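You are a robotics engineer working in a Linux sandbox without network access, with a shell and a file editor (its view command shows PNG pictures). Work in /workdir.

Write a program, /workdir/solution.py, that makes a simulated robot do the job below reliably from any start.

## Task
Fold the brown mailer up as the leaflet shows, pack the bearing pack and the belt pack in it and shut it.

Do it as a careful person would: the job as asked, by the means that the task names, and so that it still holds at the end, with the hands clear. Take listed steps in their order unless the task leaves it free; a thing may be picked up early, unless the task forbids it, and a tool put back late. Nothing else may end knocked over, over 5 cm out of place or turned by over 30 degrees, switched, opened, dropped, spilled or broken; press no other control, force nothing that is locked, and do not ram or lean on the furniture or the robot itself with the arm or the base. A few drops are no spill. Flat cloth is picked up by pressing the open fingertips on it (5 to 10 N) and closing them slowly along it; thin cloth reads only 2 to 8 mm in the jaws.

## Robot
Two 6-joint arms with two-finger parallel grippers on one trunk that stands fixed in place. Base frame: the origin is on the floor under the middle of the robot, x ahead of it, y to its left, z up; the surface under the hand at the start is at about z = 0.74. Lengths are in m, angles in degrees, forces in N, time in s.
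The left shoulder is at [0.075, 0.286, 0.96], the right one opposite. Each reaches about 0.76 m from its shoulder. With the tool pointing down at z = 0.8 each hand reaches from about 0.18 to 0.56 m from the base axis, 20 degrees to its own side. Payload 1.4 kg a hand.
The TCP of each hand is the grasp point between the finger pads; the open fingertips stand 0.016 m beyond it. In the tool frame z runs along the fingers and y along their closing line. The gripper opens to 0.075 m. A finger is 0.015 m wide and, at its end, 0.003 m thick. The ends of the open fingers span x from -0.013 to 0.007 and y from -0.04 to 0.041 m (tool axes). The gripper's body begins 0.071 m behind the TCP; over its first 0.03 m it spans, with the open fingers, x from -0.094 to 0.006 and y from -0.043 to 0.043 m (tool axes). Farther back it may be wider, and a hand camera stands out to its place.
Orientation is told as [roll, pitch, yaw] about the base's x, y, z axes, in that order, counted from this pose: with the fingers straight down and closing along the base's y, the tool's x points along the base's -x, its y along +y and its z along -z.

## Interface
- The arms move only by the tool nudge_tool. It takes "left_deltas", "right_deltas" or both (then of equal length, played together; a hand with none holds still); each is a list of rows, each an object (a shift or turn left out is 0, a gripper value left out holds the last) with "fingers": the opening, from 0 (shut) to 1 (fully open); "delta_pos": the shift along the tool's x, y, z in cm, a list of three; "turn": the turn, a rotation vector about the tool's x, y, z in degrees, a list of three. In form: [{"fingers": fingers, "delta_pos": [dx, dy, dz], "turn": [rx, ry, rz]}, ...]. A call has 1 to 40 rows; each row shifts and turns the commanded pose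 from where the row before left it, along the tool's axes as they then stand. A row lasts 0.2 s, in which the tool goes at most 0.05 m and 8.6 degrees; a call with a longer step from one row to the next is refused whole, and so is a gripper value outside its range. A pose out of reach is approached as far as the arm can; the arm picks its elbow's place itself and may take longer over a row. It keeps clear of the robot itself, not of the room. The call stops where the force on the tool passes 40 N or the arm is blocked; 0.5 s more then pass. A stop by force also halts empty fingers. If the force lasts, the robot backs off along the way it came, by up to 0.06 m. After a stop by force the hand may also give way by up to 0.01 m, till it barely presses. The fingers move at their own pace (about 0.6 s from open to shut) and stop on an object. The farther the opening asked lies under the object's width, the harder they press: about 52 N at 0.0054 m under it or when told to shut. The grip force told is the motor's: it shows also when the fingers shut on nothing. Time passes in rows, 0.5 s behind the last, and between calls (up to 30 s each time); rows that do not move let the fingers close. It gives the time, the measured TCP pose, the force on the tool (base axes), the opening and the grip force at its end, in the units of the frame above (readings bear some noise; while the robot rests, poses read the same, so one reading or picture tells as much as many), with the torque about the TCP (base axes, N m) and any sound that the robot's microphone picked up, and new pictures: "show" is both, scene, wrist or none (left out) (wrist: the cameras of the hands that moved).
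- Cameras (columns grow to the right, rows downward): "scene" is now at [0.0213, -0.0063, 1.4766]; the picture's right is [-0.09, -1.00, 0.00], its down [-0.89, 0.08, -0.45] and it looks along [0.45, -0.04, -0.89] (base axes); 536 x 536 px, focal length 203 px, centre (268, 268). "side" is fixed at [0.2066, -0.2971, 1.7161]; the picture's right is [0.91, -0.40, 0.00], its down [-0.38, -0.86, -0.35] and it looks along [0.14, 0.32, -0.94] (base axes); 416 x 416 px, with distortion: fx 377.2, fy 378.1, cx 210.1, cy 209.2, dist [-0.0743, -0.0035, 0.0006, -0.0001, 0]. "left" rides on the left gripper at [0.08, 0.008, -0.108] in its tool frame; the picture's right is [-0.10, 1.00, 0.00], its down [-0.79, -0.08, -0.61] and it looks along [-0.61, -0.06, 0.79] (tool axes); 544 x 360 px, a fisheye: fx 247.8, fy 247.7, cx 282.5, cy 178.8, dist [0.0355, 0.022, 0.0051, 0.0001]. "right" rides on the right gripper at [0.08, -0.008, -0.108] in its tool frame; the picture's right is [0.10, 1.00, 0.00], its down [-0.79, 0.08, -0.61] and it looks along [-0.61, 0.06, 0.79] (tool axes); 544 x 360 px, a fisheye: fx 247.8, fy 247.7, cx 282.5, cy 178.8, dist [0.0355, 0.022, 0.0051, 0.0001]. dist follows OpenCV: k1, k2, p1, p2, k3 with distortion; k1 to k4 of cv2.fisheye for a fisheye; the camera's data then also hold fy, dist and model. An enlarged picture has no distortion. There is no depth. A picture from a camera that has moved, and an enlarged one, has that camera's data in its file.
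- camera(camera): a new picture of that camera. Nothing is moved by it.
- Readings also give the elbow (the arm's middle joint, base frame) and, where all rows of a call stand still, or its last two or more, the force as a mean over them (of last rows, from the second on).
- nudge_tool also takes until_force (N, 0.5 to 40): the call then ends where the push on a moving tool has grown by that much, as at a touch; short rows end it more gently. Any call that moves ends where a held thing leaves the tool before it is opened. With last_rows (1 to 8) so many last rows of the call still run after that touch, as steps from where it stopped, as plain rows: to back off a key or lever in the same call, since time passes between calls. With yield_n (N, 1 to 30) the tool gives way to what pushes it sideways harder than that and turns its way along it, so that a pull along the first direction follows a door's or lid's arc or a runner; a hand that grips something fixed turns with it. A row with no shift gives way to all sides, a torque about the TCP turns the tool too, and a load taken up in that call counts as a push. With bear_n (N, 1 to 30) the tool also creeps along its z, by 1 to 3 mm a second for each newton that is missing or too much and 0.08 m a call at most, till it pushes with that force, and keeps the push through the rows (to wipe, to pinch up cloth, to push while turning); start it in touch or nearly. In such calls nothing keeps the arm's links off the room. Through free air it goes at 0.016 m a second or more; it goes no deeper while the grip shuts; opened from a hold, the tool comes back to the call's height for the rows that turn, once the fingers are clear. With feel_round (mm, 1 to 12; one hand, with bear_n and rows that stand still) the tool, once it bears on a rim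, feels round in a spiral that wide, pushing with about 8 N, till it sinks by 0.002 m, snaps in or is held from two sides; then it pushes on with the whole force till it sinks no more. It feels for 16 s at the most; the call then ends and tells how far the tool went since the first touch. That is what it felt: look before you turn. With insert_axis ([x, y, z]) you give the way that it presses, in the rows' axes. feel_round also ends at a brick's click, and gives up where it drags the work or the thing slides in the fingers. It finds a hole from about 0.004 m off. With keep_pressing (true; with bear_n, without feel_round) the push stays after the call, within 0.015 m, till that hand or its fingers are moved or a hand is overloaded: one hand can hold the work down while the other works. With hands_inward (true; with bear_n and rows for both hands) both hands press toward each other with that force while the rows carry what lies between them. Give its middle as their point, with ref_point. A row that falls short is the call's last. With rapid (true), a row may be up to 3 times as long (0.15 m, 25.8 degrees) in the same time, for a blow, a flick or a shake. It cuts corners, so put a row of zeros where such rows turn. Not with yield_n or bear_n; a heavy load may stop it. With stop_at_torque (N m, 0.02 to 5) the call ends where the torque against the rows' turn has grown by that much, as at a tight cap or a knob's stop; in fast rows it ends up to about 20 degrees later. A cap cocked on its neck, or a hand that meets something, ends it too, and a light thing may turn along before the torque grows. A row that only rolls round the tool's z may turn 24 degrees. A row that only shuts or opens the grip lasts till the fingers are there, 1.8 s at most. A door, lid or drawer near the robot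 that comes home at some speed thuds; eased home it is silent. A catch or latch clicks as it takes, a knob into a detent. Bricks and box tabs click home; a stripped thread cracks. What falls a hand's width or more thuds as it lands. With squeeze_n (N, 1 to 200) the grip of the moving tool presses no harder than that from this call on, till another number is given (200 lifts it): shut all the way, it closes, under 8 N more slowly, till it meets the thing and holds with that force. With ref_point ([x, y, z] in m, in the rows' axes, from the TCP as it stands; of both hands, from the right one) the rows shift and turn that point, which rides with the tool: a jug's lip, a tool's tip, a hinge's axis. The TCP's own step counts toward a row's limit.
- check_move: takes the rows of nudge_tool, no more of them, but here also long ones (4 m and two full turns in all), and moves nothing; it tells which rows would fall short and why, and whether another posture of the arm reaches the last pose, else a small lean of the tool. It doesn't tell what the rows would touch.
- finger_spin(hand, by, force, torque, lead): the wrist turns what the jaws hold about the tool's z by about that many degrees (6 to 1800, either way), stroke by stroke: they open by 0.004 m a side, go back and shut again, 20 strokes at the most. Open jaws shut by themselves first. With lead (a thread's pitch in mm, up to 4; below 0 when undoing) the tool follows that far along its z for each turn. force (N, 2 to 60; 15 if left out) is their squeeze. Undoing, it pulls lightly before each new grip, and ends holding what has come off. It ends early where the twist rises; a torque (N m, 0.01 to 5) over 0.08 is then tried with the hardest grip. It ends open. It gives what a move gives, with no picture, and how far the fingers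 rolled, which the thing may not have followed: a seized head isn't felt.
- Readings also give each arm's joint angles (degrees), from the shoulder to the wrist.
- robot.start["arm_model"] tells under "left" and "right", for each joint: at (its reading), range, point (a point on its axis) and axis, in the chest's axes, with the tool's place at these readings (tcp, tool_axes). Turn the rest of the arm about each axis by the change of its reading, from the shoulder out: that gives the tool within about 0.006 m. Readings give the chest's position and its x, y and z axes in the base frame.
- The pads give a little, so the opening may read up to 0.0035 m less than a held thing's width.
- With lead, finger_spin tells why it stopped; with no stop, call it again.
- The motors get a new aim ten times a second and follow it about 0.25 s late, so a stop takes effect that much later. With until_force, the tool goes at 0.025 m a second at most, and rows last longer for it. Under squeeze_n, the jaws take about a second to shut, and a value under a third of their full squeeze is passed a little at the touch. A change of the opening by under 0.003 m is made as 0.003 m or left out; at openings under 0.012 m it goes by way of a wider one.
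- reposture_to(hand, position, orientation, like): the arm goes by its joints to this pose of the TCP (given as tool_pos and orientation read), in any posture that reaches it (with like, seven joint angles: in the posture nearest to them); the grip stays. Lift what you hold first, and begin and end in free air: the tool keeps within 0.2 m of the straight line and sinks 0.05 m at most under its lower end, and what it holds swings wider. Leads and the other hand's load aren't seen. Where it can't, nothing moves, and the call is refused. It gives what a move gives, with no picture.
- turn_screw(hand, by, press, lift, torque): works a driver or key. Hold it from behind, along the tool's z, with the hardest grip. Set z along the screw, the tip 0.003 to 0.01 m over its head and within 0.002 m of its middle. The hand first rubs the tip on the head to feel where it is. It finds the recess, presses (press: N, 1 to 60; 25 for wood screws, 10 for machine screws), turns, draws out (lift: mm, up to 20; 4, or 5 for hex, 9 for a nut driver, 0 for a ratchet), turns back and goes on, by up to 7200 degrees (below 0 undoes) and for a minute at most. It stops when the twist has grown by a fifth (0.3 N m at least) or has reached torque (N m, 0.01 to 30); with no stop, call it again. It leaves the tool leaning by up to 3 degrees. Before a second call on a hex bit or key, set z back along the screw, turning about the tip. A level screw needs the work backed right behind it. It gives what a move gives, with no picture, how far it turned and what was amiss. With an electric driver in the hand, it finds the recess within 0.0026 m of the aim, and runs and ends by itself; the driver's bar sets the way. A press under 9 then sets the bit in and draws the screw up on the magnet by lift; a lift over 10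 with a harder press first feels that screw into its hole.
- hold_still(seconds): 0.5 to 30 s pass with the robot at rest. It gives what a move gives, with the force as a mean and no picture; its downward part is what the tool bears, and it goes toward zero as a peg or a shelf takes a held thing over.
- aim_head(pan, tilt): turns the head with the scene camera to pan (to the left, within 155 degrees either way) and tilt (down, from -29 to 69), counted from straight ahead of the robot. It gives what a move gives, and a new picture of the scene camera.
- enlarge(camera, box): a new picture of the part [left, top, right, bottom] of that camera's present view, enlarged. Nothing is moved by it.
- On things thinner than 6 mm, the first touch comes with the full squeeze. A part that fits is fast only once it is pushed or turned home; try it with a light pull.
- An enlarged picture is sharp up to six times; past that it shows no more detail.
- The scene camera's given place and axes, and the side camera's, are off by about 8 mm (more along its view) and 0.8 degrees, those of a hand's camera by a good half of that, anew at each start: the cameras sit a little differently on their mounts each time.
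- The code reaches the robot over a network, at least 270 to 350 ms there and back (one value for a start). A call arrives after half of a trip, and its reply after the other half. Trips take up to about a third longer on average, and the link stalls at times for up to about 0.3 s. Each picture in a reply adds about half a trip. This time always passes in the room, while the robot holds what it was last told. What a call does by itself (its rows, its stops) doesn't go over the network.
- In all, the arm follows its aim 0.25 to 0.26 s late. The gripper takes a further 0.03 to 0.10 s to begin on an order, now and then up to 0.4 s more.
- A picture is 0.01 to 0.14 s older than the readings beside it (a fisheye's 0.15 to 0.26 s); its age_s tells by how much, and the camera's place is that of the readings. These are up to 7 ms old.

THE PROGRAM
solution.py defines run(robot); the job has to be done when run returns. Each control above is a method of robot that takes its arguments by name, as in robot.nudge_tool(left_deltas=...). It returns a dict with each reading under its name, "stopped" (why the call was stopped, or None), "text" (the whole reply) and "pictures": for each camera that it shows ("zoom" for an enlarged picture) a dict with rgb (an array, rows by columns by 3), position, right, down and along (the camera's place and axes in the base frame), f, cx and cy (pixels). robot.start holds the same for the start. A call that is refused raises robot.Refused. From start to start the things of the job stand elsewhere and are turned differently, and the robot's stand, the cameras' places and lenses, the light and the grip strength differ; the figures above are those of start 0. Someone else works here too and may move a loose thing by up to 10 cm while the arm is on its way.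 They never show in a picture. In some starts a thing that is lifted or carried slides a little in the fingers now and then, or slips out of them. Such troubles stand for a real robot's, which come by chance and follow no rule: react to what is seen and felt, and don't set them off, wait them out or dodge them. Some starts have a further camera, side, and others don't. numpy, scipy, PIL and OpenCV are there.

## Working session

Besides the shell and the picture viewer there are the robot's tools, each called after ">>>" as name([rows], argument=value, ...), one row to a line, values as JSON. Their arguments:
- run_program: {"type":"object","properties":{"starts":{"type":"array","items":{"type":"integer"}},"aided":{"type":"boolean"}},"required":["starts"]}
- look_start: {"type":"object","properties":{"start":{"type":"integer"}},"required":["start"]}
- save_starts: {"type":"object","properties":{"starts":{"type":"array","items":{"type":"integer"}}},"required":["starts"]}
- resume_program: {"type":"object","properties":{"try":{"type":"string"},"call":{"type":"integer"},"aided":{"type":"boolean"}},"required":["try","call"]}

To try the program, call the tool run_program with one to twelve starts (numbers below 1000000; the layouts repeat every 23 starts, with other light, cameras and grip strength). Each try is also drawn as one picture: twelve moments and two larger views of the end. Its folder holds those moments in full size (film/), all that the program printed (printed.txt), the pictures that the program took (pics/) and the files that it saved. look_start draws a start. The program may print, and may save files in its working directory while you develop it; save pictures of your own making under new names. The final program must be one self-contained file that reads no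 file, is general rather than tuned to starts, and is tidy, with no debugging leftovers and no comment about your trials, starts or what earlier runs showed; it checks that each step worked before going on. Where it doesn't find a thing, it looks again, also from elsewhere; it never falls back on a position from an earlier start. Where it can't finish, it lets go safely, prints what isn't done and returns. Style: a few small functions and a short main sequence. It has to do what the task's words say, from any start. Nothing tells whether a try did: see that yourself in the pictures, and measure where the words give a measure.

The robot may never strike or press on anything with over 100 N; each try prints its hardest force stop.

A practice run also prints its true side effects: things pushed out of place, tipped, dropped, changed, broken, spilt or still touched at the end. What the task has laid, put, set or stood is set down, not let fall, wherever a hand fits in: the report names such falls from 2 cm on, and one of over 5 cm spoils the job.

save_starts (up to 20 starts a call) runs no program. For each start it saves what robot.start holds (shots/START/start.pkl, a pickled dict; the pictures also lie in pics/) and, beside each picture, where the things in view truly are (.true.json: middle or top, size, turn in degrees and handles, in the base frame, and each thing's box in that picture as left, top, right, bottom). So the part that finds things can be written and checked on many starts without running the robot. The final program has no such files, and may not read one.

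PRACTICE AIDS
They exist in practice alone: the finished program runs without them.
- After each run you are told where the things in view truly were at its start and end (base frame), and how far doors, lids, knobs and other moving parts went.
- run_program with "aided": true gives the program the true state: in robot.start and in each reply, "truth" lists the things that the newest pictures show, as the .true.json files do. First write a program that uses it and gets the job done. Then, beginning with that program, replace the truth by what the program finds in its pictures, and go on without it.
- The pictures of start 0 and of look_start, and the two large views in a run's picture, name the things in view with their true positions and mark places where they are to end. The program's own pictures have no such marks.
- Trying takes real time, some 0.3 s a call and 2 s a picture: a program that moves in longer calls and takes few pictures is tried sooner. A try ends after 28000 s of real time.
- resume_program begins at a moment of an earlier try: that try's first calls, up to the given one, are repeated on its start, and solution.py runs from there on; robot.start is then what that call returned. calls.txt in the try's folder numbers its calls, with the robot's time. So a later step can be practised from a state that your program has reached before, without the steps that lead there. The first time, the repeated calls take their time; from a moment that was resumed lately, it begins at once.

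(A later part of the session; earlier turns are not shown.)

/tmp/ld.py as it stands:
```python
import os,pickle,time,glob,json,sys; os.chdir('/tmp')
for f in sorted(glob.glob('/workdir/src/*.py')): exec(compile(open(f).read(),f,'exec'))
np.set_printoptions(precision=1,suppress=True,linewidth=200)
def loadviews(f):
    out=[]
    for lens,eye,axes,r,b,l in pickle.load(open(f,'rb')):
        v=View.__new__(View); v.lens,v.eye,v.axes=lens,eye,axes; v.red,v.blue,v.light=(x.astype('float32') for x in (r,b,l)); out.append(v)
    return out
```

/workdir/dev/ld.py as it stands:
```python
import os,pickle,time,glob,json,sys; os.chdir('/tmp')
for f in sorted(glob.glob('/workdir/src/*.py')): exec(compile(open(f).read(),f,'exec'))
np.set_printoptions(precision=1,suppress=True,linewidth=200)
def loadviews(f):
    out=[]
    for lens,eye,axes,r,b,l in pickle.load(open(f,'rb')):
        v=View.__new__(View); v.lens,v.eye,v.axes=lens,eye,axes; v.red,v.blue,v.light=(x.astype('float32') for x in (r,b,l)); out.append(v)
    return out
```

```bash
cd /workdir; cat src/40_cell.py src/47_plan.py
```

```text
# ---------------------------------------------------------------- the robot

OPEN, SHUT = 75, 0


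class Cell:
    """The robot, and what is known of the table and the mailer."""

    def __init__(self, robot):
        self.robot, self.reading = robot, robot.start
        self.arms = {side: Arm(side) for side in SIDES}
        self.head, self.head_errors = View(robot.start['pictures']['scene']), np.zeros((2, 3))
        self.box = self.table = None
        self.sightings, self.sounds, self.packs = [], [], {}
        self.note(robot.start)
        self.take_as_told()

    def note(self, reading):
        self.reading = reading
        self.sounds += re.findall('heard: (.*)', reading['text'])
        for arm in self.arms.values():
            arm.read(reading)

    def take_as_told(self):
        """Takes the measured poses for the commanded ones, as the robot does after a stop."""
        for arm in self.arms.values():
            tip, axes = arm.as_read
            arm.command = tip - TIP * axes[:, 2], axes

    def play(self, steps, settle=1, **options):
        """Runs the steps of one or both arms.  Card that gives way in the fingers stops a call; the rest then follows."""
        done, count = 0, max(map(len, steps.values())) + settle
        while done < count:
            plans = {self.arms[side]: self.arms[side].rows((part + part[-1:] * count)[done:min(count, done + 40)]) for side, part in steps.items()}
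            self.note(self.robot.nudge_tool(**{arm.name + '_deltas': [row for row, _ in plan] for arm, plan in plans.items()}, **options))
            stopped = self.reading['stopped'] or ''
            gave_way = re.search(r'row (\d+).*left the tool', stopped)
            if not gave_way and (stopped or 'short' in self.reading['text']):
                self.take_as_told()
                raise Failed(f'a move was cut short: {stopped or "out of reach"}')
            ran = int(gave_way[1]) if gave_way else min(40, count - done)
            for arm, plan in plans.items():
                arm.command, arm.aim, arm.going, arm.turning_point = plan[ran - 1][1]
            if gave_way:
                self.take_as_told()
                steps = {side: steps.get(side, [arm.aim]) for side, arm in self.arms.items()}
            done += ran

    def check_reach(self, side, ways):
        if min(self.arms[side].margin(way) for way in ways) < 0:
            raise Failed(f'the {self.arms[side].name} hand cannot reach its work')

    def move(self, side, *ways, pace=25, braced=False, **options):
        """Moves a hand along straight lines.  If braced, the other hand pushes back as hard as this one pushes."""
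        self.check_reach(side, ways)
        steps = {side: self.arms[side].steps(ways, pace)}
        if braced:
            steps[-side] = [self.arms[-side].aim._replace(force=step.force * (-1, -1, 0)) for step in steps[side]]
        self.play(steps, **options)

    def fly(self, goals):
        """Moves hands through free air, each by its ways in turn."""
        steps, starts = {}, {}
        for side, ways in goals.items():
            self.check_reach(side, ways)
            arm, steps[side] = copy.copy(self.arms[side]), []
            for way in ways:
                steps[side] += arm.glide(way)
                arm.aim = way
            starts[side] = arm.solve(steps[side][-3:][0]) if len(steps[side]) > 2 else arm.joints
        self.play(steps, settle=2)
        for side, start in starts.items():
            self.arms[side].learn_lag(self.arms[side].joints - start)

    def parking(self, side):
        return Way(vec(225, -300 * side, 930), POINTING_DOWN)

    def park(self, *sides):
        self.fly({side: [self.parking(side)._replace(grip=SHUT)] for side in sides})

    def repose(self, side):
        """Sends a hand to its parking pose by its joints, which also makes its command known."""
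        arm, way = self.arms[side], self.parking(side)
        like = list(arm.solve(way))
        self.note(self.robot.reposture_to(hand=arm.name, position=list((way.tip + TIP * Z) / 1000), orientation=[0, 0, 0],
                                          like=like[:2] + [0] + like[2:]))
        arm.command, arm.aim = (way.tip + TIP * Z, way.tool), Way(*arm.pose())
        arm.going, arm.turning_point = np.zeros(6), arm.joints

    def withdraw(self):
        """Sets down a pack that is held, lets go, draws both hands back along their fingers and parks them, wherever they were stopped."""
        def as_far_as_it_goes(side, *ways, **options):
            self.arms[side].aim = Way(*self.arms[side].pose())
            with suppress(Failed):
                self.play({side: self.arms[side].steps(ways, 25)}, **options)

        for side, arm in self.arms.items():
            tip, axes = arm.pose()
            if self.box and arm.opening > 30 and self.reading[arm.name + '_grasp_force'] > 8:
                as_far_as_it_goes(side, Way(vec(*tip[:2], self.box.origin[2]), axes), until_force=15)
                tip, axes = arm.pose()
            if np.linalg.norm(tip - self.parking(side).tip) > 60:
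                as_far_as_it_goes(side, *[Way(tip, axes, grip=min(arm.opening + 40, OPEN) if arm.opening > 1 else SHUT)] * 4, Way(tip - 140 * axes[:, 2], axes))
        for side in SIDES:
            self.repose(side)

    def look(self, point, radius):
        """An enlarged picture from the head, of a ball round the point."""
        self.head.correct(self.head_errors)
        centre, half = self.head.project(point), radius * self.head.lens['f'] / ((point - self.head.eye) @ self.head.axes[:, 2])
        corners = np.clip(np.r_[centre - half, centre + half], 0, 2 * self.head.lens['cx'])
        return View(self.robot.enlarge(camera='scene', box=[int(c) for c in corners])['pictures']['zoom']).correct(self.head_errors)

    def overview(self):
        return View(self.robot.camera(camera='scene')['pictures']['scene']).correct(self.head_errors)

    def track(self, *creases, alone=False):
        """Looks where the mailer is now and how far the named creases are folded; searches for it if it was moved."""
        for attempt in range(3):
            guess = search_mailer(self.overview(), self.box, 60)[1] if attempt else self.box
            found = fit_mailer(self.look(guess.point((0, 30, 20)), 260), guess, creases, alone and not attempt)
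            if found:
                self.box = found
                return
        raise Failed('the mailer is not where, or not folded as, it should be')

    def look_from_hand(self, side):
        arm = self.arms[side]
        return View(self.robot.camera(camera=arm.name)['pictures'][arm.name], arm).correct(arm.errors)


def placed(frame, side, way):
    """A way given in a box's frame for the right hand, in the base frame; mirrored if it is for the left."""
    mirror = frame.axes * (side, 1, 1)
    return Way(frame.origin + mirror @ way.tip, mirror @ way.tool * (1, side, 1), mirror @ way.force, way.grip)


class Rehearsal:
    """Stands in for a hand and only notes the ways that it is sent."""

    def __init__(self, side, frame):
        self.side, self.frame, self.ways = side, frame, []

    def note(self, ways):
        for way in ways:
            self.ways.append(way._replace(grip=self.ways[-1].grip) if way.grip is None and self.ways else way)

    def fly(self, *ways):
        self.note(ways)

    def move(self, *ways, **manner):
        self.note(ways)

    def park(self):
        pass

    def look(self, *kinds):
        pass

    def check_grip(self, layers):
        pass

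    def heard(self, sound):
        return False

    def crease(self, kind):
        return kind if kind in PANELS else (kind, self.side)

    def fold(self, kind):
        return self.frame.folds.get(self.crease(kind), 0)

    def assume(self, folds):
        """Notes how some creases on this hand's side must stand now."""
        self.frame.folds.update({self.crease(kind): angle for kind, angle in folds.items()})

    def press(self, point, axes, force, grip):
        """Comes down on a point and presses on it."""
        self.fly(Way(point + 40 * Z, axes, grip=grip))
        self.move(Way(point + 10 * Z, axes), Way(point, axes), Way(point, axes), Way(point, axes, -force * Z), pace=12)

    def pinch(self, *ways):
        self.move(*ways, ways[-1]._replace(grip=SHUT))
        self.check_grip(1)

    def back_off(self, distance=70):
        tip, axes, *_ = self.ways[-1]
        self.move(Way(tip, axes), Way(tip - distance * axes[:, 2], axes))

    def leave(self, distance=70):
        self.back_off(distance)
        self.park()


class Hand(Rehearsal):
    """A hand at work.  Its ways are written as for the right hand, in the mailer's frame or another."""

    def __init__(self, cell, side, frame=None):
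        super().__init__(side, frame or cell.box)
        self.cell, self.arm, self.sounds_before = cell, cell.arms[side], len(cell.sounds)

    def placed(self, ways):
        self.note(ways)
        return [placed(self.frame, self.side, way) for way in ways]

    def fly(self, *ways):
        self.cell.fly({self.side: self.placed(ways)})

    def move(self, *ways, **manner):
        self.cell.move(self.side, *self.placed(ways), **manner)

    def check_grip(self, layers):
        if not -2.2 < self.arm.opening - layers * CARD < 1.5 * layers ** 2:
            raise Failed(f'the {self.arm.name} hand does not hold the card as it should')

    def park(self):
        self.cell.park(self.side)

    def look(self, *kinds):
        """Sets the frame anew where the mailer is seen now.  The named creases on this hand's side may have changed."""
        self.cell.track(*map(self.crease, kinds), alone=True)
        self.frame = self.cell.box

    def assume(self, folds):
        super().assume(folds)
        self.cell.box.folds.update({self.crease(kind): angle for kind, angle in folds.items()})

    def heard(self, sound):
        """Whether a sound was heard since this hand began its work."""
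        return any(sound in text for text in self.cell.sounds[self.sounds_before:])

    def miss(self):
        """How far the fingertips are from where they were sent."""
        return (self.arm.pose()[0] - self.arm.aim.tip) @ self.frame.axes * (self.side, 1, 1)
# ---------------------------------------------------------------- choosing where to work

Method = namedtuple('Method', 'work side sequels', defaults=((),))      # a sequel must be done in the same place
Frames = namedtuple('Frames', 'origin axes')
ENOUGH, AMPLE = 4, 8


def stacked(boxes):
    return Frames(np.array([box.origin for box in boxes]), np.array([box.axes for box in boxes]))


def frames_at(cell, places, turns):
    """Frames on the table at the places, with their X along the turns."""
    return Frames(raised(places, cell.box.origin[2]), Rotation.from_rotvec(np.angle(turns)[:, None] * Z).as_matrix())


def frame_of(frames, index):
    return Box(frames.origin[index], bearing(*frames.axes[index, :2, 1]))


def rehearse(method):
    """The ways that a method sends the hand at work and its helper, but for those that are near others."""
    frame = Box((0, 0, 0), 90, {'back': 85, 'lid': 6})
    hands, chosen = (Rehearsal(method.side, frame), Rehearsal(-method.side, frame)), []
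    method.work(*hands)
    for hand in hands:
        marks = np.array([way.tip + vec([0, 0, 0], [0, 0, -HAND], [100, 0, -128]) @ way.tool.T for way in hand.ways])
        apart = np.full(len(marks), np.inf)
        while apart.max(initial=0) > 35:
            chosen.append((hand.side, hand.ways[apart.argmax()]))
            apart = np.minimum(apart, np.linalg.norm(marks - marks[apart.argmax()], axis=2).max(1))
    return chosen


def comfort(cell, method, frames):
    """For each of some places of the mailer, how much the hands have to spare in a method, in degrees or 3 mm."""
    table = cell.table
    worst = np.max([comfort(cell, sequel, frames) for sequel in method.sequels] or [np.full(len(frames.origin), 20.0)], 0)
    for side, way in rehearse(method):
        left = np.flatnonzero(worst > -10)
        arm, way = cell.arms[side], placed(Frames(frames.origin[left], frames.axes[left]), side, way)
        points = arm.outline(way, arm.inverse(way.tip, way.tool))
        room = np.minimum(table.room(flat(points), points[..., 2] - cell.box.origin[2]).min(0), table.from_end(flat(points[-2:])).min(0) - 65)
        worst[left] = np.min([worst[left], arm.margin(way), room / 3], 0)
    return worst


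def best_method(cell, methods):
    """The method that the hands can do best where the mailer lies now, and its comfort."""
    comforts = [comfort(cell, method, stacked([cell.box]))[0] for method in methods]
    return methods[np.argmax(comforts)], max(comforts)


def best_place(cell, jobs):
    """A place for the mailer that serves the first job and many of the next, and is not far to go.  Also tells how many."""
    table, box = cell.table, cell.box
    depth, along, turn = (part.ravel() for part in np.meshgrid(np.arange(5, 330, 10), np.arange(100, 800, 20), np.arange(-180, 180, 10)))
    origins, turns = (table.edge + depth + 1j * (table.end + along)) * table.inward, table.inward * np.exp(1j * np.radians(turn - 90))
    centres = origins + turns * flat(box.middle())
    free = (np.min([room_for(cell, centres + turns * point) for point in footprint(box)], 0) > 16) & (table.depth(centres) > 45)
    frames, distance = frames_at(cell, origins[free], turns[free]), way_to_go(centres[free], turns[free], box)
    best, worst, left = (-np.inf, None, 0), np.full(free.sum(), 14.0), np.arange(free.sum())
    for count, job in enumerate(jobs, 1):
        some = Frames(frames.origin[left], frames.axes[left])
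        worst[left] = np.minimum(worst[left], np.max([comfort(cell, method, some) for method in job.methods], 0))
        left = left[worst[left] > (ENOUGH if count == 1 else AMPLE - 1)]
        if not len(left):
            break
        scores = 150 * count + 40 * worst[left] - distance[left]
        index = left[scores.argmax()]
        best = max(best, (scores.max(), index, count))
    if not best[2]:
        raise Failed('there is no place on the table where both hands reach the mailer')
    return frame_of(frames, best[1]).changed(folds=box.folds), best[2]


def carry_toward(cell, goal):
    """Takes the mailer by its front wall and slides it toward the goal, as far as the better hand can."""
    shift = np.r_[(goal.origin - cell.box.origin)[:2], wrap(goal.heading - cell.box.heading)]
    frames = [cell.box.changed(share * shift) for share in np.linspace(0, 1, 13)]
    paths = {side: [placed(frame, side, on_front_wall(Hand(cell, side))) for frame in frames] for side in SIDES}
    spare = {side: np.minimum.accumulate([cell.arms[side].margin(way) for way in paths[side]]) for side in SIDES}
    side = max(SIDES, key=lambda side: np.clip(spare[side], 0, AMPLE).sum())
    count = max(1, (spare[side] > 1).sum())
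    hold_front_wall(Hand(cell, side), 0)
    cell.move(side, *paths[side][:count], pace=15)
    cell.box = frames[count - 1]
    release_front_wall(Hand(cell, side))
    cell.track()


def bring_within_reach(cell, jobs):
    """Moves the mailer, if need be, to where the first job can be done, and returns the method for it."""
    can_carry, too_late = cell.box.folds.get('front', 0) > 60, cell.box.is_settled(('wing', RIGHT)) and cell.box.folds['lid'] > 15
    if best_method(cell, jobs[0].methods)[1] < ENOUGH + can_carry and not too_late:
        goal, count = best_place(cell, jobs)
        for stroke in range(16):
            least = np.minimum.accumulate([best_method(cell, job.methods)[1] for job in jobs[:count]])
            if least[-1] > ENOUGH + 1 or least[0] > ENOUGH and (stroke > 8 or way_to_go(*centre_and_turn(cell.box), goal) < 20):
                break
            (carry_toward if can_carry else drag_toward)(cell, goal)
        else:
            raise Failed('the mailer could not be brought to its place')
    return best_method(cell, jobs[0].methods)[0]
```

```bash
cd /workdir; cat src/60_fold.py src/62_sides.py
```

```text
# ---------------------------------------------------------------- folding

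HOLD = 15


def swung(hinge, outward, radius, angle, offset=0):
    """A point of a panel that lay along `outward` from its hinge and has risen by the angle, `offset` off its inner face."""
    return hinge + radius * (cos(angle) * outward + sin(angle) * Z) + offset * (cos(angle) * Z - sin(angle) * outward)


def with_pad(point, axes, outward, force=NO_FORCE, grip=OPEN):
    """The way that puts the pad of the open hand's outer finger at a point."""
    return Way(point - grip / 2 * axes[:, 1] * np.sign(axes[:, 1] @ outward), axes, force, grip)


def lift_edge(hand, hinge, outward, radius, axes, top):
    """Catches a flat panel's edge on a finger pad and leads it up along its arc.  The pad keeps pressing toward the hinge."""
    def on_edge(angle, push, lift):
        return with_pad(swung(hinge, outward, radius, angle), axes, outward, swung(0, outward, -push, angle, lift), 40)

    hand.press(with_pad(hinge + (radius + 9) * outward, axes, outward, grip=40).tip, axes, 3, 40)
    hand.move(*[on_edge(0, push, lift) for push, lift in ((1.5, -3), (3, -3), (4.5, -3), (5, -2), (5, -1), (5, 0))],
              *[on_edge(angle, 5, min(0.9, angle / 14)) for angle in np.r_[1:14:2, 15:top + 1:3]],
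              on_edge(0.8 * top, 0, 0), on_edge(0.6 * top, 0, 0), on_edge(0.5 * top, -1, 0))


def crease_lid(hand, holder, sail=90):
    """Bends the lid up a little by the tuck flap's edge, so that a finger fits under it."""
    holder.press(vec(0, 88, 5), tool(90, 35, -10), HOLD, SHUT)
    lift_edge(hand, vec(10, 110.5, 1.5), Y, 154, tool(sail, 15, 8 * sin(sail)), 42)
    hand.leave()
    holder.leave()


def under_tuck(angle, out=0):
    return with_pad(swung(vec(50 + out, 52.5, 1.5), Y, 186, angle), spin(max(angle - 20, 0) / 2 * X) @ tool(0, 20, 65), X)


def raise_back_wall(hand, holder):
    holder.press(vec(0, 10, 5), tool(90, 35), HOLD, 60)
    hand.fly(under_tuck(12, 70))
    hand.move(under_tuck(2.5, 50), under_tuck(2.5))
    hand.move(*[under_tuck(angle) for angle in (*range(8, 87, 6), *range(80, 31, -6))], under_tuck(32, 70))
    hand.park()
    holder.leave()


BEFORE_FRONT_WALL = [Way(vec(20, -124, height), tool(90, 35, -22), grip=SHUT) for height in (90, 14)]


def behind_front_wall(angle, force=0, radius=44):
    return Way(swung(vec(20, -52.5, 1.5), -Y, radius, angle, np.interp(angle, (20, 60), (-8, -4))),
               tool(90, 35, np.interp(angle, (25, 90), (-42, -34))), swung(0, -Y, 0, angle, force), SHUT)


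def lift_front_wall(hand, holder):
    """Rocks the blank onto its half raised back wall, gets a finger under the front wall and bends it up."""
    def straddling(rock, force):
        return Way(vec(25, 52.5, 3) + spin(rock * X) @ vec(0, -12, 7), spin((10 + rock) * X) @ tool(90, 25), -force * Z, OPEN)

    hand.fly(*BEFORE_FRONT_WALL)
    holder.press(*straddling(0, 0)[:2], 2, OPEN)
    holder.move(straddling(-22, 2))
    hand.move(behind_front_wall(22, 0, 39), behind_front_wall(26, 2, 39), pace=15)
    holder.move(straddling(0, 4), straddling(5, 8), straddling(5, HOLD))
    hand.move(*[behind_front_wall(angle, 3.8, 39) for angle in range(28, 79, 5)],
              *[behind_front_wall(angle) for angle in (65, 55, 45, 35, 25)], *BEFORE_FRONT_WALL[::-1])
    hand.park()
    holder.leave()


def fold_front_wall(hand, holder, start=25, over=162):
    holder.press(vec(-14, 30, 5), tool(90, 35), HOLD, SHUT)
    hand.fly(*BEFORE_FRONT_WALL)
    hand.move(behind_front_wall(start),
              *[behind_front_wall(angle, np.interp(angle, (start, start + 20, 135, over), (0, 3, 4.5, 11))) for angle in np.linspace(start, over, 22)])
    hand.move(*[behind_front_wall(angle) for angle in np.linspace(over, 70, 7)])
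    hand.leave()
    holder.leave()


def behind_lid(angle, out=0, force=0):
    """The shut fingers behind the lid, sliding down onto the back wall as that comes over."""
    reach, gap = np.interp(angle, (80, 120, 131), (172, 100, 38)), np.interp(angle, (30, 100), (16, 5))
    crease = swung(vec(55 + out, 52.5, 1.5), Y, min(reach, 58), angle)
    return Way(swung(crease, Y, max(reach - 58, 0), angle + 18 * (reach > 58), -gap),
               tool(0, np.interp(angle, (10, 60, 120), (30, 15, 5)), np.interp(angle, (130, 150), (45, 22))),
               swung(0, Y, -min(force / 3, 0.4 + force / 5) * (angle > 80), angle, force), SHUT)


def behind_back_wall(angle, out=0):
    return Way(swung(vec(55 + out, 52.5, 1.5 + out / 3), Y, 42, angle, -6),
               tool(0, np.interp(angle, (100, 140), (-9, 5)) + out / 6, np.interp(angle, (130, 150), (45, 22))), grip=SHUT)


def fold_back_wall(hand, holder, start=10):
    holder.press(vec(165, 0, 5), tool(90, 38), HOLD, 60)
    hand.fly(behind_lid(start, 110))
    hand.move(behind_lid(start), *[behind_lid(angle, 0, np.interp(angle, (20, 50, 80, 120, 132, 158), (0, 0.9, 1, 2.2, 4, 22)))
                                   for angle in (*np.linspace(start, 120, 20), *range(123, 160, 3), 159, 159)])
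    hand.move(*[behind_back_wall(angle) for angle in np.linspace(158, 55, 14)], behind_back_wall(55, 110))
    hand.park()
    holder.leave()


def on_front_wall(hand, shift=(0, 0, 0), grip=None, force=0):
    angle = max(hand.fold('front'), 88)
    return Way(swung(vec(38, -52.5, 1.5), -Y, 33, angle) + shift, tool(90, 38, angle - 88), -force * Z, grip)


def hold_front_wall(holder, force=10):
    holder.fly(on_front_wall(holder, (12, -8, 60), 48))
    holder.pinch(on_front_wall(holder, -3 * Y), on_front_wall(holder))
    holder.move(on_front_wall(holder, force=force))


def release_front_wall(holder):
    holder.move(on_front_wall(holder), on_front_wall(holder, grip=36), on_front_wall(holder, (12, -8, 60)))
    holder.park()


def push_ear(hand, end, start, over, axes_at):
    """Sweeps the shut fingers round the hinge of the front (-1) or the back (+1) ear."""
    def behind(angle, radius=36, out=0, force=0):
        wall = 85 if end < 0 else 80
        up, inward = swung(0, end * Y, 1, wall), swung(0, end * Y, 0, wall, 1)
        along, push = cos(angle) * X + sin(angle) * inward, cos(angle) * inward - sin(angle) * X
        return Way(vec(85 + out, end * 52.5, 1.5 + out / 3) + 22 * up + radius * along - 4 * push, axes_at(angle), force * push, SHUT)

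    rest = 0.6 * over - 25
    hand.fly(behind(start, 52, 75))
    hand.move(behind(start, 52, 30), behind(start, 52),
              *[behind(angle, force=np.interp(angle, (20, 80), (0, 1.2))) for angle in np.linspace(start + 10, over, 18)])
    hand.move(*[behind(angle) for angle in np.linspace(over, rest, 7)], behind(rest, out=75))


def lid_lean(hand):
    """How far the lid leans forward from upright."""
    return hand.fold('back') + hand.fold('lid') - 90


def stand_lid_up(hand):
    """The back wall sags at the least jolt, and a lid that leans forward is in the hands' way.
    Both are set right by pinching the lid and its wing from the side."""
    def astride(x, grip, pull=0, down=0, wall=96, lean=-9):
        return Way(swung(vec(x, 52.5 - 56 * sin(lean), 57), Y, 58, wall), spin(-9 * X) @ tool(90, 48), vec(0, -pull, -down), grip)

    now = {'wall': np.clip(hand.fold('back'), 70, 90), 'lean': np.clip(lid_lean(hand), -20, 15)}
    hand.fly(astride(160, OPEN, **now))
    hand.pinch(astride(54, OPEN, **now))
    hand.move(astride(54, SHUT, 0, 4, **now), astride(54, SHUT, 3, 7), astride(54, SHUT, 3, 7), astride(54, SHUT, 0.7, 3), pace=10)
    hand.move(astride(54, 58, 0.7, 3), astride(54, 58), astride(170, 58))
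    hand.assume({'back': 87, 'lid': -2})


def fold_ears(hand, holder):
    hold_front_wall(holder, 13)
    hand.look('back', 'lid')
    if hand.fold('lid') > 3 or hand.fold('back') < 68:
        stand_lid_up(hand)
    push_ear(hand, 1, -72, 100, lambda angle: tool(0, np.interp(angle, (-20, 80), (0, 32)), 45))
    push_ear(hand, 1, 15, 155, lambda angle: tool(90, np.interp(angle, (60, 130), (36, 27)), -32))
    push_ear(hand, -1, -65, 155, lambda angle: tool(90, 35, np.interp(angle, (100, 140), (-15, -3))))
    hand.park()
    release_front_wall(holder)


def pushing(point, out, grip=SHUT, force=NO_FORCE):
    """The pad that lies toward the box's middle at a point."""
    return with_pad(point, tool(0, np.interp(point[0], (130, 185), (35, 15)), out), -X, force, grip)


def under_side_flap(angle, force=0):
    return pushing(swung(vec(88.2, -18, 1.5), X, np.interp(angle, (40, 90), (96, 84)), angle, -3), np.interp(angle, (40, 90), (45, 25)), SHUT, swung(0, X, 0, angle, force))


def over_side_flap(angle):
    return pushing(swung(vec(88, -18, 60), X, np.interp(angle, (90, 180), (26, 46)), angle, -3), np.interp(angle, (90, 150), (25, 12)),
                   np.interp(angle, (90, 135), (SHUT, OPEN)), swung(0, X, 0, angle, np.interp(angle, (90, 110), (1.5, 3))))


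ABOVE_SIDE_FLAP = pushing(vec(225, -18, 115), 45)
SIDE_FLAP = 'outer', 'rim', 'inner'
DOWN_THE_INNER_WALL = pushing(vec(45, -17, 44), 10, 58, -2 * Z), pushing(vec(48, -15, 38), 8, 48, -Z), pushing(vec(54, -13, 30), 5, 39)


def lift_side_flap(hand, holder):
    """The holder lifts the mailer, so that a finger gets under the flap and can bend it up."""
    hold_front_wall(holder, 0)
    hand.look()
    hand.fly(pushing(vec(245, -20, 40), 45))
    holder.move(on_front_wall(holder, 32 * Z))
    hand.move(pushing(vec(228, -20, 7), 45), pushing(vec(188, -20, 7), 45), under_side_flap(15))
    holder.move(*[on_front_wall(holder, force=force) for force in (0, 0, 10)], pace=12)
    hand.move(*[under_side_flap(angle, 1) for angle in range(20, 81, 10)], *[under_side_flap(angle) for angle in range(70, 19, -10)],
              pushing(vec(245, -20, 40), 45), ABOVE_SIDE_FLAP)
    hand.park()
    release_front_wall(holder)


def pinch_side_wall(hand):
    """Holds the rolled wall ever more tightly and strokes it down, till its tabs click.  The hand has just room between the front wall and the lid."""
    def astride(height, grip, force=NO_FORCE):
        return Way(vec(min(90 - grip / 2, 85), np.interp(height, (20, 36, 70), (-7, -12, -22)), height), tool(0, 35), force, grip)

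    hand.move(astride(29, 30))
    for grip, force in ((12, 4), (10, 6), (8, 8)):
        hand.move(astride(35, 22), astride(36, 22), astride(36, grip), astride(36, grip, X))
        hand.move(astride(33, grip, vec(1.5, 0, -3)), astride(22, grip, vec(1.5, 0, -force)), astride(22, grip, vec(1.5, 0, -force)), pace=5)
        hand.move(astride(22, 15, -3 * Z), astride(22, 15), astride(22, 26))
        if hand.heard('click'):
            break
    hand.move(astride(30, 36), astride(70, 36), astride(100, 36))


def roll_flat_flap(hand):
    hand.move(pushing(vec(225, -18, 20), 45), under_side_flap(10),
              *[under_side_flap(angle, np.interp(angle, (20, 70), (0, 1))) for angle in range(20, 81, 10)],
              *[over_side_flap(angle) for angle in range(90, 196, 7)], *DOWN_THE_INNER_WALL, braced=True)


def roll_curled_flap(hand):
    """A flap that has sprung back: one finger raises the outer wall and keeps it up,
    while the other presses the rim level and strokes the inner wall down."""
    def behind(angle, radius=47, out=45, grip=OPEN, push=0, down=0):
        return with_pad(swung(vec(88.2, -8 - radius / 5, 1.5), X, radius, angle, -2), tool(0, np.interp(out, (45, 58), (35, 17)), out), X,
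                        swung(0, X, 0, angle, push) - down * Z, grip)

    hand.move(behind(30, 90), *[behind(angle, push=(angle - 30) / 40) for angle in range(30, 91, 10)], behind(90, 47, 58, 60, 2), braced=True)
    hand.move(behind(90, 47, 58, 34, 2), *[behind(90, 28, 58, 34, 2 + down / 8, down) for down in (0, 20, 20, 0)], behind(90, 47, 45, 34, 2), pace=10, braced=True)
    hand.move(behind(90, 45, 25, 34, 2, 1), behind(90, 34, 15, 34, 0.5, 3), behind(90, 24, 5, 31, 0, 2), pace=10, braced=True)


def roll_side_wall(hand, holder):
    """Leads the side flap up and over the ears, and pinches it together.  The tabs cannot go home while the back wall
    leans out, which the flap may bring about when it is first rolled; so it may take a second go."""
    hold_front_wall(holder)
    hand.fly(ABOVE_SIDE_FLAP)
    hand.look('back', 'lid', *SIDE_FLAP)
    for _ in range(2):
        if not hand.frame.is_settled('back') or lid_lean(hand) > 3:
            stand_lid_up(hand)
            hand.fly(ABOVE_SIDE_FLAP)
        if not hand.heard('click'):
            (roll_curled_flap if hand.fold('rim') + hand.fold('inner') > 50 else roll_flat_flap)(hand)
            pinch_side_wall(hand)
        if hand.heard('click'):
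            hand.assume(LATCHED)
            break
        hand.fly(ABOVE_SIDE_FLAP)
        hand.look('back', 'lid', *SIDE_FLAP)
    hand.park()
    release_front_wall(holder)
```

```bash
cd /workdir; cat src/65_lid.py src/80_jobs.py; cat dev/f.py dev/g.sh dev/common.py
```

```text
# ---------------------------------------------------------------- the lid
# A flap of the lid is given by a point of its crease, the way out from there, the hand's lean, how far from
# the crease it is gripped, and how far it is turned.

Flap = namedtuple('Flap', 'hinge outward lean reach turn')
TUCK, WING = Flap(vec(42, 0, 101.7), Z, 78, 22, 92), Flap(vec(77, 0, 48), X, 69, 27, 100)


def at_lid(hand, way, lean=None):
    """A way that is given from the hinge of an upright lid, for the lid as it leans."""
    turn = spin((lid_lean(hand) if lean is None else lean) * X)
    return Way(swung(vec(0, 52.5, 1.5), Y, 58, hand.fold('back')) + turn @ way.tip, turn @ way.tool, turn @ way.force, way.grip)


def at_flap(hand, flap, reach, grip, angle=0, back=0, ahead=0, force=0, lean=None):
    """The fingers on both sides of a flap that is folded by the angle.  They may be drawn back, or set ahead of its plane."""
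    turn = spin(angle * np.cross(Y, flap.outward))
    tip = reach * flap.outward - ahead * Y - back * tool(90, flap.lean)[:, 2]
    axes = tool(90, flap.lean - max(tip[0], 0) / 6)
    return at_lid(hand, Way(flap.hinge + turn @ tip, turn @ axes, -force * flap.outward, grip), lean)


def bearing_down(way):
    return way._replace(force=-5 * Z)


def hold_lid(hand):
    """Pinches the lid and its flat wing from the side."""
    hand.fly(at_flap(hand, WING, 70, 60))
    hand.pinch(at_flap(hand, WING, -23, 60))
    hand.move(bearing_down(at_flap(hand, WING, -23, SHUT)))


def lean_lid(hand, lean):
    """Swings the lid, which the hand holds by a wing's crease."""
    leans = np.linspace(lid_lean(hand), lean, 6)
    hand.move(*[bearing_down(at_flap(hand, WING, -23, SHUT, lean=lean)) for lean in leans], pace=15)
    hand.assume({'lid': lean + 90 - hand.fold('back')})


def let_rise(hand):
    """Opens in front of the lid, so that a wing that was pressed flat on it can rise, and draws back."""
    hand.move(*[at_flap(hand, WING, -23, grip, ahead=max(grip / 2 - 5, 0)) for grip in (SHUT, 25, 50, OPEN, OPEN)],
              at_flap(hand, WING, -15, OPEN, back=88, ahead=28))


def turn_flap(hand, flap, start=0):
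    """Turns a flap in the fingers, and lets go of it where it will rest."""
    rest = 0.6 * flap.turn - 12
    hand.fly(at_flap(hand, flap, flap.reach, 50, start, 55))
    hand.pinch(at_flap(hand, flap, flap.reach, 50, start))
    hand.move(*[at_flap(hand, flap, flap.reach, SHUT, angle) for angle in (*np.linspace(start, flap.turn, 10), *np.linspace(flap.turn, rest, 5))])
    hand.move(at_flap(hand, flap, flap.reach, 30, rest), at_flap(hand, flap, flap.reach, 30, rest, 60))


def bend_on(hand, flap, *stages):
    """With the fingers astride the lid, the front one bends a half folded flap on."""
    hand.move(at_flap(hand, flap, 52, 42, back=50, ahead=5), at_flap(hand, flap, 52, 42, ahead=5))
    hand.move(*[at_flap(hand, flap, reach, grip, ahead=ahead, force=force) for reach, grip, ahead, force in ((24, 42, 5, 0), *stages)], pace=8, braced=True)


def fold_tuck(hand, holder):
    """The lid is held leaning back at first, which spares the wrist of the hand that turns the flap.
    The flap is not pressed flat, as its spring against the front wall is what will keep the lid shut."""
    hold_lid(holder)
    hand.look()
    lean_lid(holder, -12)
    turn_flap(hand, TUCK, max(hand.fold('tuck'), 0))
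    lean_lid(holder, 3)
    bend_on(hand, TUCK, (0, 42, 5, 3.6), (0, 42, 5, 3.6), (24, 42, 5, 0), (45, 42, 5, 0))
    hand.leave(55)
    let_rise(holder)
    holder.park()
    hand.look('lid', 'tuck')
    if hand.fold('tuck') > 18:
        hand.assume({'tuck': RESTING['tuck']})


def fold_wings(hand, holder):
    """Each hand in turn holds the lid while the other folds a wing.  The last one also bends the lid forward."""
    hold_lid(holder)
    hand.look()
    for worker, other in ((hand, holder), (holder, hand)):
        turn_flap(worker, WING)
        bend_on(worker, WING, (2, 42, 5, 2.6), (-12, 38, 7, 3.2), (-27, 28, 10, 2.9), (-27, 28, 10, 2.9), (-27, SHUT, 0, 2), (-23, SHUT, 0, 0))
        worker.check_grip(2)
        worker.assume({'wing': RESTING['wing']})
        worker.move(bearing_down(at_flap(worker, WING, -23, SHUT)))
        let_rise(other)
    hand.park()
    lean_lid(holder, 58)
    lean_lid(holder, 22)
    let_rise(holder)
    holder.park()


def shut_lid(hand, helper):
    """One fingertip bends the tuck flap in, till that is past the front wall, while the other leads the lid down.
    The helper keeps the mailer from being pushed away."""
    def on_tuck(lean, angle, tilt, grip, push, clear=0):
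        point = vec(0, 0, 101.7) + spin(angle * X) @ vec(0, 2 + clear, 33)
        force = -push * unit(point) - max(lean - 42, 0) / 25 * Y
        return at_lid(hand, with_pad(point - 12 * X, tool(90, 20, tilt), -Y, force, grip), lean)

    def on_lid(lean, tilt, grip, force):
        return with_pad(at_lid(hand, Way(vec(-12, 2, 68), POINTING_DOWN), lean).tip, tool(90, 20, -tilt), Y, -force * Z, grip)

    behind = [Way(vec(*tip), tool(0, 2, 55), grip=50) for tip in ((125, 80, 80), (10, 76, 36), (10, 63, 36))]
    helper.fly(behind[0])
    helper.move(*behind[1:])
    hand.look()
    start = max(lid_lean(hand), 20)
    if start < 62:
        hand.fly(on_tuck(start, 58, 2, 46, 0, 32))
        hand.move(on_tuck(start, 58, 12, 46, 0, 8), *[on_tuck(*stage) for stage in (
            (start, 62, 17, 46, 0.5), (start + 3, 76, 25, 47, 2.5), (34, 92, 36, 48, 4), (38, 108, 32, 39, 3.5), (42, 122, 29, 33, 3),
            (55, 122, 29, 33, 2.5), (66, 120, 29, 33, 2))], on_lid(70, 22, 38, 1.5), on_lid(73, 5, 50, 1.5), pace=8, braced=True)
    else:
        hand.fly(on_lid(45, 0, 64, 0))
    hand.move(*[on_lid(lean, 0, 64, force) for lean, force in ((78, 2), (86, 2.5), (92, 5), (92, 5))], pace=10, braced=True)
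    hand.assume({'tuck': 90})
    hand.leave()
    helper.move(*behind[::-1])
    helper.park()


def is_lid_down(cell):
    """A shut lid is plain from above.  One that stands ajar shows its front crease, or the inside, across the mailer."""
    view = cell.look(cell.box.origin, 150)
    light = view.sample(view.project(cell.box.point([[(x, y, 61) for x in range(-60, 61, 4)] for y in range(-43, 43)])))[2].mean(1)
    return abs(light[4:] - light[:-4]).max() < 0.07


# ---------------------------------------------------------------- the job

def fold(cell, jobs):
    """Does the first of the jobs, and tells whether its creases stand as they should."""
    job, method = jobs[0], bring_within_reach(cell, jobs)
    method.work(Hand(cell, method.side), Hand(cell, -method.side))
    cell.box = cell.box.changed(folds={name: angle for name, angle in job.folds.items() if not cell.box.is_settled(name)})
    cell.track(*job.folds)
    return all(cell.box.folds[name] >= least for name, least in job.least.items())


def shut(cell, jobs):
    return fold(cell, jobs) and is_lid_down(cell)


Job = namedtuple('Job', 'name methods folds least do', defaults=({}, {}, fold))


def either_hand(work, sequels=()):
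    return [Method(work, side, sequels) for side in SIDES]


JOBS = [
    Job('make room', [], do=make_room),
    Job('crease the lid', either_hand(crease_lid), {'lid': 12}, {'lid': 6}),
    Job('raise the back wall', either_hand(raise_back_wall), {'back': 22}, {'back': 10}),
    Job('lift the front wall', either_hand(lift_front_wall), {'front': 35}, {'front': 20}),
    Job('fold the front wall up', either_hand(fold_front_wall), {'front': 85}, {'front': 70}),
    Job('fold the back wall up', either_hand(fold_back_wall), {'back': 85, 'lid': 4}, {'back': 68}),
    *[Job('fold two ears in', [Method(fold_ears, side)], {('front ear', side): 85, ('back ear', side): 85},
          {('front ear', side): 68, ('back ear', side): 68}) for side in SIDES],
    *[job for side in SIDES for job in (
        Job('lift a side flap', [Method(lift_side_flap, side)], {('outer', side): 30}, {('outer', side): 16}),
        Job('roll a side wall in', [Method(roll_side_wall, side)], {('outer', side): 50, ('rim', side): 50, ('inner', side): 60},
            {('inner', side): LATCHED['inner']}))],
    *[Job(name, either_hand(reach_berths), do=stow) for name in PACKS],
    Job('fold the tuck flap', either_hand(fold_tuck), {'tuck': 50}, {'tuck': RESTING['tuck']}),
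    Job('fold the wings', either_hand(fold_wings, either_hand(shut_lid)), {'lid': 24}, {('wing', side): RESTING['wing'] for side in SIDES}),
    Job('shut the lid', either_hand(shut_lid), {'lid': 90}, {'lid': 62}, shut),
]


def persist(cell, jobs):
    """Does the first of the jobs, anew if need be."""
    job = jobs[0]
    for attempt in range(4):
        try:
            if job.do(cell, jobs):
                return
            print(f'{job.name}: the result is not as it should be')
        except Failed as trouble:
            print(f'{job.name}: {trouble}')
            cell.withdraw()
            cell.track(*job.folds)
    raise Failed('it did not work in four attempts')


def run(robot):
    cell, jobs = Cell(robot), list(JOBS)
    try:
        get_ready(cell)
        while jobs:
            persist(cell, jobs)
            jobs.pop(0)
        print('The mailer is folded, packed and shut.')
    except (Failed, robot.Refused) as trouble:
        cell.withdraw()
        print(f'Stopped: {trouble}.  Not done: {"; ".join(job.name for job in jobs)}.')
SPLIT['lift_front_wall'] = 6; PEEK |= {'fold_back_wall', 'shut_lid', 'roll_flat_flap', 'roll_curled_flap'}
def run(robot): full(begin(robot))
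#!/bin/bash
# g.sh RUN START [from-checkpoint-regex]
awk -v pat="${3:-.}" '$0 ~ pat {on=1} on' runs/$1_start$2/log.txt | grep -E "TRUE|^--|PRINT|STOPPED|Error|Failed|!!|pick|share|seen|wall|stand|carry|goal|ready|DONE|drag" | grep -vE "TRUE *(back=-?[0-9]+)? *$" | sed -E 's/  +/ /g; s/\[.*stopped.*row/row/' | cut -c1-${W:-170}
def J(cell, s):
    a = cell.arms[s]; p, ax = a.command
    log('     q-aim', a.joints - a.solve(a.aim), 'told-q', a.inverse(p + TIP * ax[:, 2], ax) - a.joints, 'lag', a.going * a.lag(a.joints))
_best_place = best_place
def best_place(cell, jobs):
    goal, count = _best_place(cell, jobs); log('  goal', goal.origin, f'{wrap(goal.heading):.0f}', count); return goal, count
_drag = drag
def drag(cell, side, path):
    global VERBOSE
    v, VERBOSE = VERBOSE, False; log('  drag', side, np.round(path[0]), np.round(path[-1])); _drag(cell, side, path); VERBOSE = v
_bring = bring_within_reach
def bring_within_reach(cell, jobs):
    m = _bring(cell, jobs); log('--', jobs[0].name, m.work.__name__, m.side, f'{best_method(cell, jobs[0].methods)[1]:.0f}')
    if jobs[0] in JOBS: save(cell, f'pre{len(JOBS) - len(jobs)}_{cell.robot.n}')
    return m
def do(cell, first, last=None):
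    for i in range(first, (last or first) + 1):
        ok = JOBS[i].do(cell, JOBS[i:]); save(cell, f'j{i}')
        if not ok and hasattr(cell.robot.r, 'nudge_tool'): raise Failed('not done: ' + JOBS[i].name)
PEEK = set()
_hmove = Hand.move
def hmove(self, *ways, **kw):
    import sys
    name = sys._getframe(1).f_code.co_name; n = SPLIT.get(name, 99)
    for i in range(0, len(ways), n):
        _hmove(self, *ways[i:i + n], **kw)
        if name in PEEK or name in SPLIT: shot(self.cell, *PEEK_AT)
SPLIT = {}
Hand.move = hmove
PEEK_AT = ((0, 20, 40), 230)
def is_packed(cell, name):
    view, pack = cell.look(cell.box.origin, 150), PACKS[name]
    points = cell.box.point([(x, y, CARD + PACK_HEIGHT) for x in range(-76, 77, 2) for y in range(-48, 49, 2)])
    share = 4 * pack.is_its_colour(*view.sample(view.project(points))).sum() / (pack.length * pack.width); log(f'  {name} share {share:.2f}')
    return share > 0.15
print = lambda *a, **k: log('PRINT', *a)
def full(cell, first=None, last=99):
    import traceback
    try:
        if first is None:
            get_ready(cell); log('  ready', cell.box.origin, f'{cell.box.heading:.0f} edge {cell.table.edge:.0f} inward {np.degrees(np.angle(cell.table.inward)):.0f} end {cell.table.end:.0f}', {k: (v.origin[:2].round(), round(v.heading)) for k, v in cell.packs.items()}, 'sightings', len(cell.sightings)); save(cell, 'cal')
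        for i in range(first or 0, min(last + 1, len(JOBS))):
            persist(cell, JOBS[i:]); save(cell, f'j{i}')
        log('ALL DONE', cell.robot.n, f'{cell.robot.t:.0f}s')
    except Exception:
        log('STOPPED', traceback.format_exc()[-900:]); save(cell, 'stop')
    if cell.box: shot(cell, *PEEK_AT)
_pick = pick_up
def pick_up(cell, name, side, lean): log('  pick', name, side, lean, cell.packs[name].origin[:2]); _pick(cell, name, side, lean)
_carry = carry_toward
def carry_toward(cell, goal): log('  carry'); _carry(cell, goal)
_wall = draw_from_wall
def draw_from_wall(hand): log('  wall'); _wall(hand)
_slu = stand_lid_up
def stand_lid_up(hand):
    if isinstance(hand, Hand): log('  stand lid up', f"{hand.fold('back'):.0f} {hand.fold('lid'):.0f}")
    _slu(hand)
    if isinstance(hand, Hand): shot(hand.cell, *PEEK_AT)
```

```bash
cd /workdir; W=130 dev/g.sh 092 64 | tail -50; cat dev/clr.py | head -80
```

```text
-- lift the front wall lift_front_wall 1 9
 [81] TRUE [0.358, 0.033, 0.756] 36.0 tilt 16 back=16
 [83] TRUE [0.358, 0.034, 0.757] 36.0 tilt 17 back=17
 [85] TRUE [0.357, 0.032, 0.741] 37.0 tilt 0 back=17 front=24
 [87] TRUE back=17 front=62
 [89] TRUE back=17 front=46
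 [91] TRUE back=17 front=34
 [95] TRUE [0.357, 0.032, 0.742] 37.0 tilt 0 back=17
 seen [355.4 39. 742.3] 37.7 lid=11 front=34
-- fold the front wall up fold_front_wall 1 9
 [105] TRUE back=18 front=80 frontEL=-24 frontER=-24
 seen [355.2 38.6 742.3] 37.7 front=80
 goal [403.4 81.2 742.3] 1 12
 carry
 [112] TRUE [0.4, 0.074, 0.742] 1.0 tilt 0 
 seen [397.6 81.8 742.3] 1.6 lid=4 back=23
-- fold the back wall up fold_back_wall -1 11
 [118] TRUE [0.4, 0.074, 0.741] 1.0 tilt 0 back=152 front=75 lid=4 backEL=-36 backER=-36
 [120] TRUE [0.4, 0.074, 0.742] 1.0 tilt 0 backEL=-18 backER=-24
 [124] TRUE lid=7
 seen [397.4 81.6 742.3] 1.6 lid=9 back=87 front=75
-- fold two ears in fold_ears 1 13
 [128] TRUE [0.398, 0.073, 0.742] 2.0 tilt 0 back=85 front=91
 seen [395.3 80.7 742.3] 2.6 lid=9 back=84
 stand lid up 84 9
 [133] TRUE back=87 lid=2
 [146] TRUE [0.398, 0.073, 0.741] 2.0 tilt 0 front=80 tuck=-1
 seen [395.4 80.9 742.3] 2.6 lid=2 back=80 front=80 frontER=86 backER=15
PRINT fold two ears in: the result is not as it should be
-- fold two ears in fold_ears 1 12
 [150] TRUE [0.395, 0.073, 0.742] 3.0 tilt 0 back=79 front=91 backER=16 frontER=86
 seen [392.1 81. 742.3] 3.7 lid=2 back=79
 [163] TRUE [0.395, 0.073, 0.741] 3.0 tilt 0 front=80
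 seen [391.8 80.9 742.3] 3.5 frontER=90 backER=17
PRINT fold two ears in: the result is not as it should be
-- fold two ears in fold_ears 1 11
 [167] TRUE [0.389, 0.074, 0.742] 4.0 tilt 0 back=78 front=91 frontER=89
 seen [386.3 81.3 742.3] 4.8 lid=3 back=78
 [180] TRUE [0.389, 0.074, 0.741] 4.0 tilt 0 back=78 front=80
 seen [386.2 81.2 742.3] 4.6 frontER=94 backER=15
PRINT fold two ears in: the result is not as it should be
-- fold two ears in fold_ears 1 11
 [184] TRUE [0.385, 0.074, 0.742] 4.0 tilt 0 back=77 front=91 frontER=93
 seen [381.9 81.3 742.3] 5.2 lid=2 back=78
 [197] TRUE [0.385, 0.074, 0.741] 4.0 tilt 0 back=77 front=80
 seen [381.9 81.3 742.3] 5.0 frontER=96 backER=15
PRINT fold two ears in: the result is not as it should be
STOPPED Traceback (most recent call last):
 raise Failed('it did not work in four attempts')
<run_path>.Failed: it did not work in four attempts
exec(open('/tmp/ld.py').read())
from scipy.spatial import cKDTree, ConvexHull
def hullpts(P,sp=3):
    P=np.array(P,float); out=[]
    for s in ConvexHull(P).simplices:
        a,b,c=P[s]; n=int(max(np.linalg.norm(a-b),np.linalg.norm(a-c),np.linalg.norm(b-c))/sp)+1
        out+=[a+(b-a)*i/n+(c-a)*j/n for i in range(n+1) for j in range(n+1-i)]
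    return np.unique(np.round(np.array(out)/2)*2,axis=0)
def boxp(x,y,z): return [(a,b,c) for a in x for b in y for c in z]
LV=[(0,-6,2),(12,-15,3),(27,-28,5),(45,-45,13),(58,-65,20),(68,-94,25),(86,-94,37)]
def lev(d,xs,t): return [(6,0,-d),(xs,0,-d),(6,t*.6,-d),(max(xs/2,-25),t,-d),(xs,min(t,3+max(d-50,0)),-d)]
FING=np.vstack([hullpts(lev(*a)+lev(*b),2.5) for a,b in zip(LV,LV[1:])])
BODY={'base':hullpts(boxp((-90,6),(-57,57),(-86,-112)),4),'cam':np.vstack([hullpts(boxp((72,104),(-22,14),(-110,-145)),4),hullpts(boxp((6,90),(-8,4),(-118,-128)),4)]),
 'wrist':hullpts([(-44+33*cos(a),33*sin(a),z) for a in range(0,360,45) for z in (-112,-215)],5)}
def parts(way,grip):
    f=np.vstack([FING+(0,grip/2,0),(FING+(0,grip/2,0))*(1,-1,1)])
    P={'tip':f[f[:,2]>-13],'finger':f[(f[:,2]<=-13)&(f[:,2]>-50)],'sail':f[f[:,2]<=-50],**BODY}
    return {k:way.tip+v@way.tool.T for k,v in P.items()}
PP={n:np.c_[(np.argwhere(STENCILS[n][::4,::4])[:,::-1]*4-600)/2.,np.zeros(STENCILS[n][::4,::4].sum())] for n in PANELS}
B0=Box((0,0,0),90)
def nm(k): return k if isinstance(k,str) else k[0].replace(' ear','E')+'RL'[k[1]<0]
def clr(way,folds,side=1,grip=None,other=None,lim=7):
    g=way.grip if grip is None else grip; P=parts(placed(B0,side,way),g or 0); out=[]
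    for n,(ax,o) in Box((0,0,0),90,folds).frames().items():
        T=cKDTree(PP[n]@ax.T+o)
        for k,p in P.items():
            d,i=T.query(p,distance_upper_bound=lim+1.5); j=d.argmin()
            if d[j]<lim+1.5: out.append(f'{k}-{nm(n)} {d[j]-1.5:.0f}')
    for k,p in P.items():
        if k not in('tip','finger') and p[:,2].min()<18: out.append(f'{k}-TABLE {p[:,2].min():.0f}')
    if other is not None:
        Q=np.vstack(list(parts(placed(B0,-side,other),other.grip or 0).values())); d=cKDTree(Q).query(np.vstack(list(P.values())),distance_upper_bound=40)[0].min()
        if d<40: out.append(f'HANDS {d:.0f}')
    return ', '.join(out)
def both(kind,v): return {(kind,1):v,(kind,-1):v}
from scipy.ndimage import distance_transform_edt
DM={n:(distance_transform_edt(~STENCILS[n])/2).astype('float32') for n in PANELS}
def thin(p,sp): return p[np.unique(np.round(p/sp).astype(int),axis=0,return_index=True)[1]]
FT=thin(FING,4); BT=thin(np.vstack(list(BODY.values())),7)
def gap(way,folds,skip=(),grip=None,dmin=0,frames=None):
    """least distance of the right hand (beyond dmin from the tip) to the card and the table"""
    g=(way.grip if grip is None else grip) or 0; f=FT[FT[:,2]<=-dmin]+(0,g/2,0); P=way.tip+np.vstack([f,f*(1,-1,1),BT])@way.tool.T
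    best=(P[len(f)*2:,2].min()-12,'table')
    for n,(ax,o) in (frames or Box((0,0,0),90,folds).frames()).items():
        if n in skip: continue
        L=(P-o)@ax; u,v=np.clip(L[:,:2]*2+600.5,0,1199).astype(int).T
        best=min(best,(float(np.hypot(DM[n][v,u],L[:,2]).min()-1.5),nm(n)))
    return best
ARMS={s:Arm(s) for s in SIDES}
for a in ARMS.values(): a.opening=0
def reach(way,side=1,box=Box((420,0,740),0)): return float(ARMS[side].margin(placed(box,side,way)))
```

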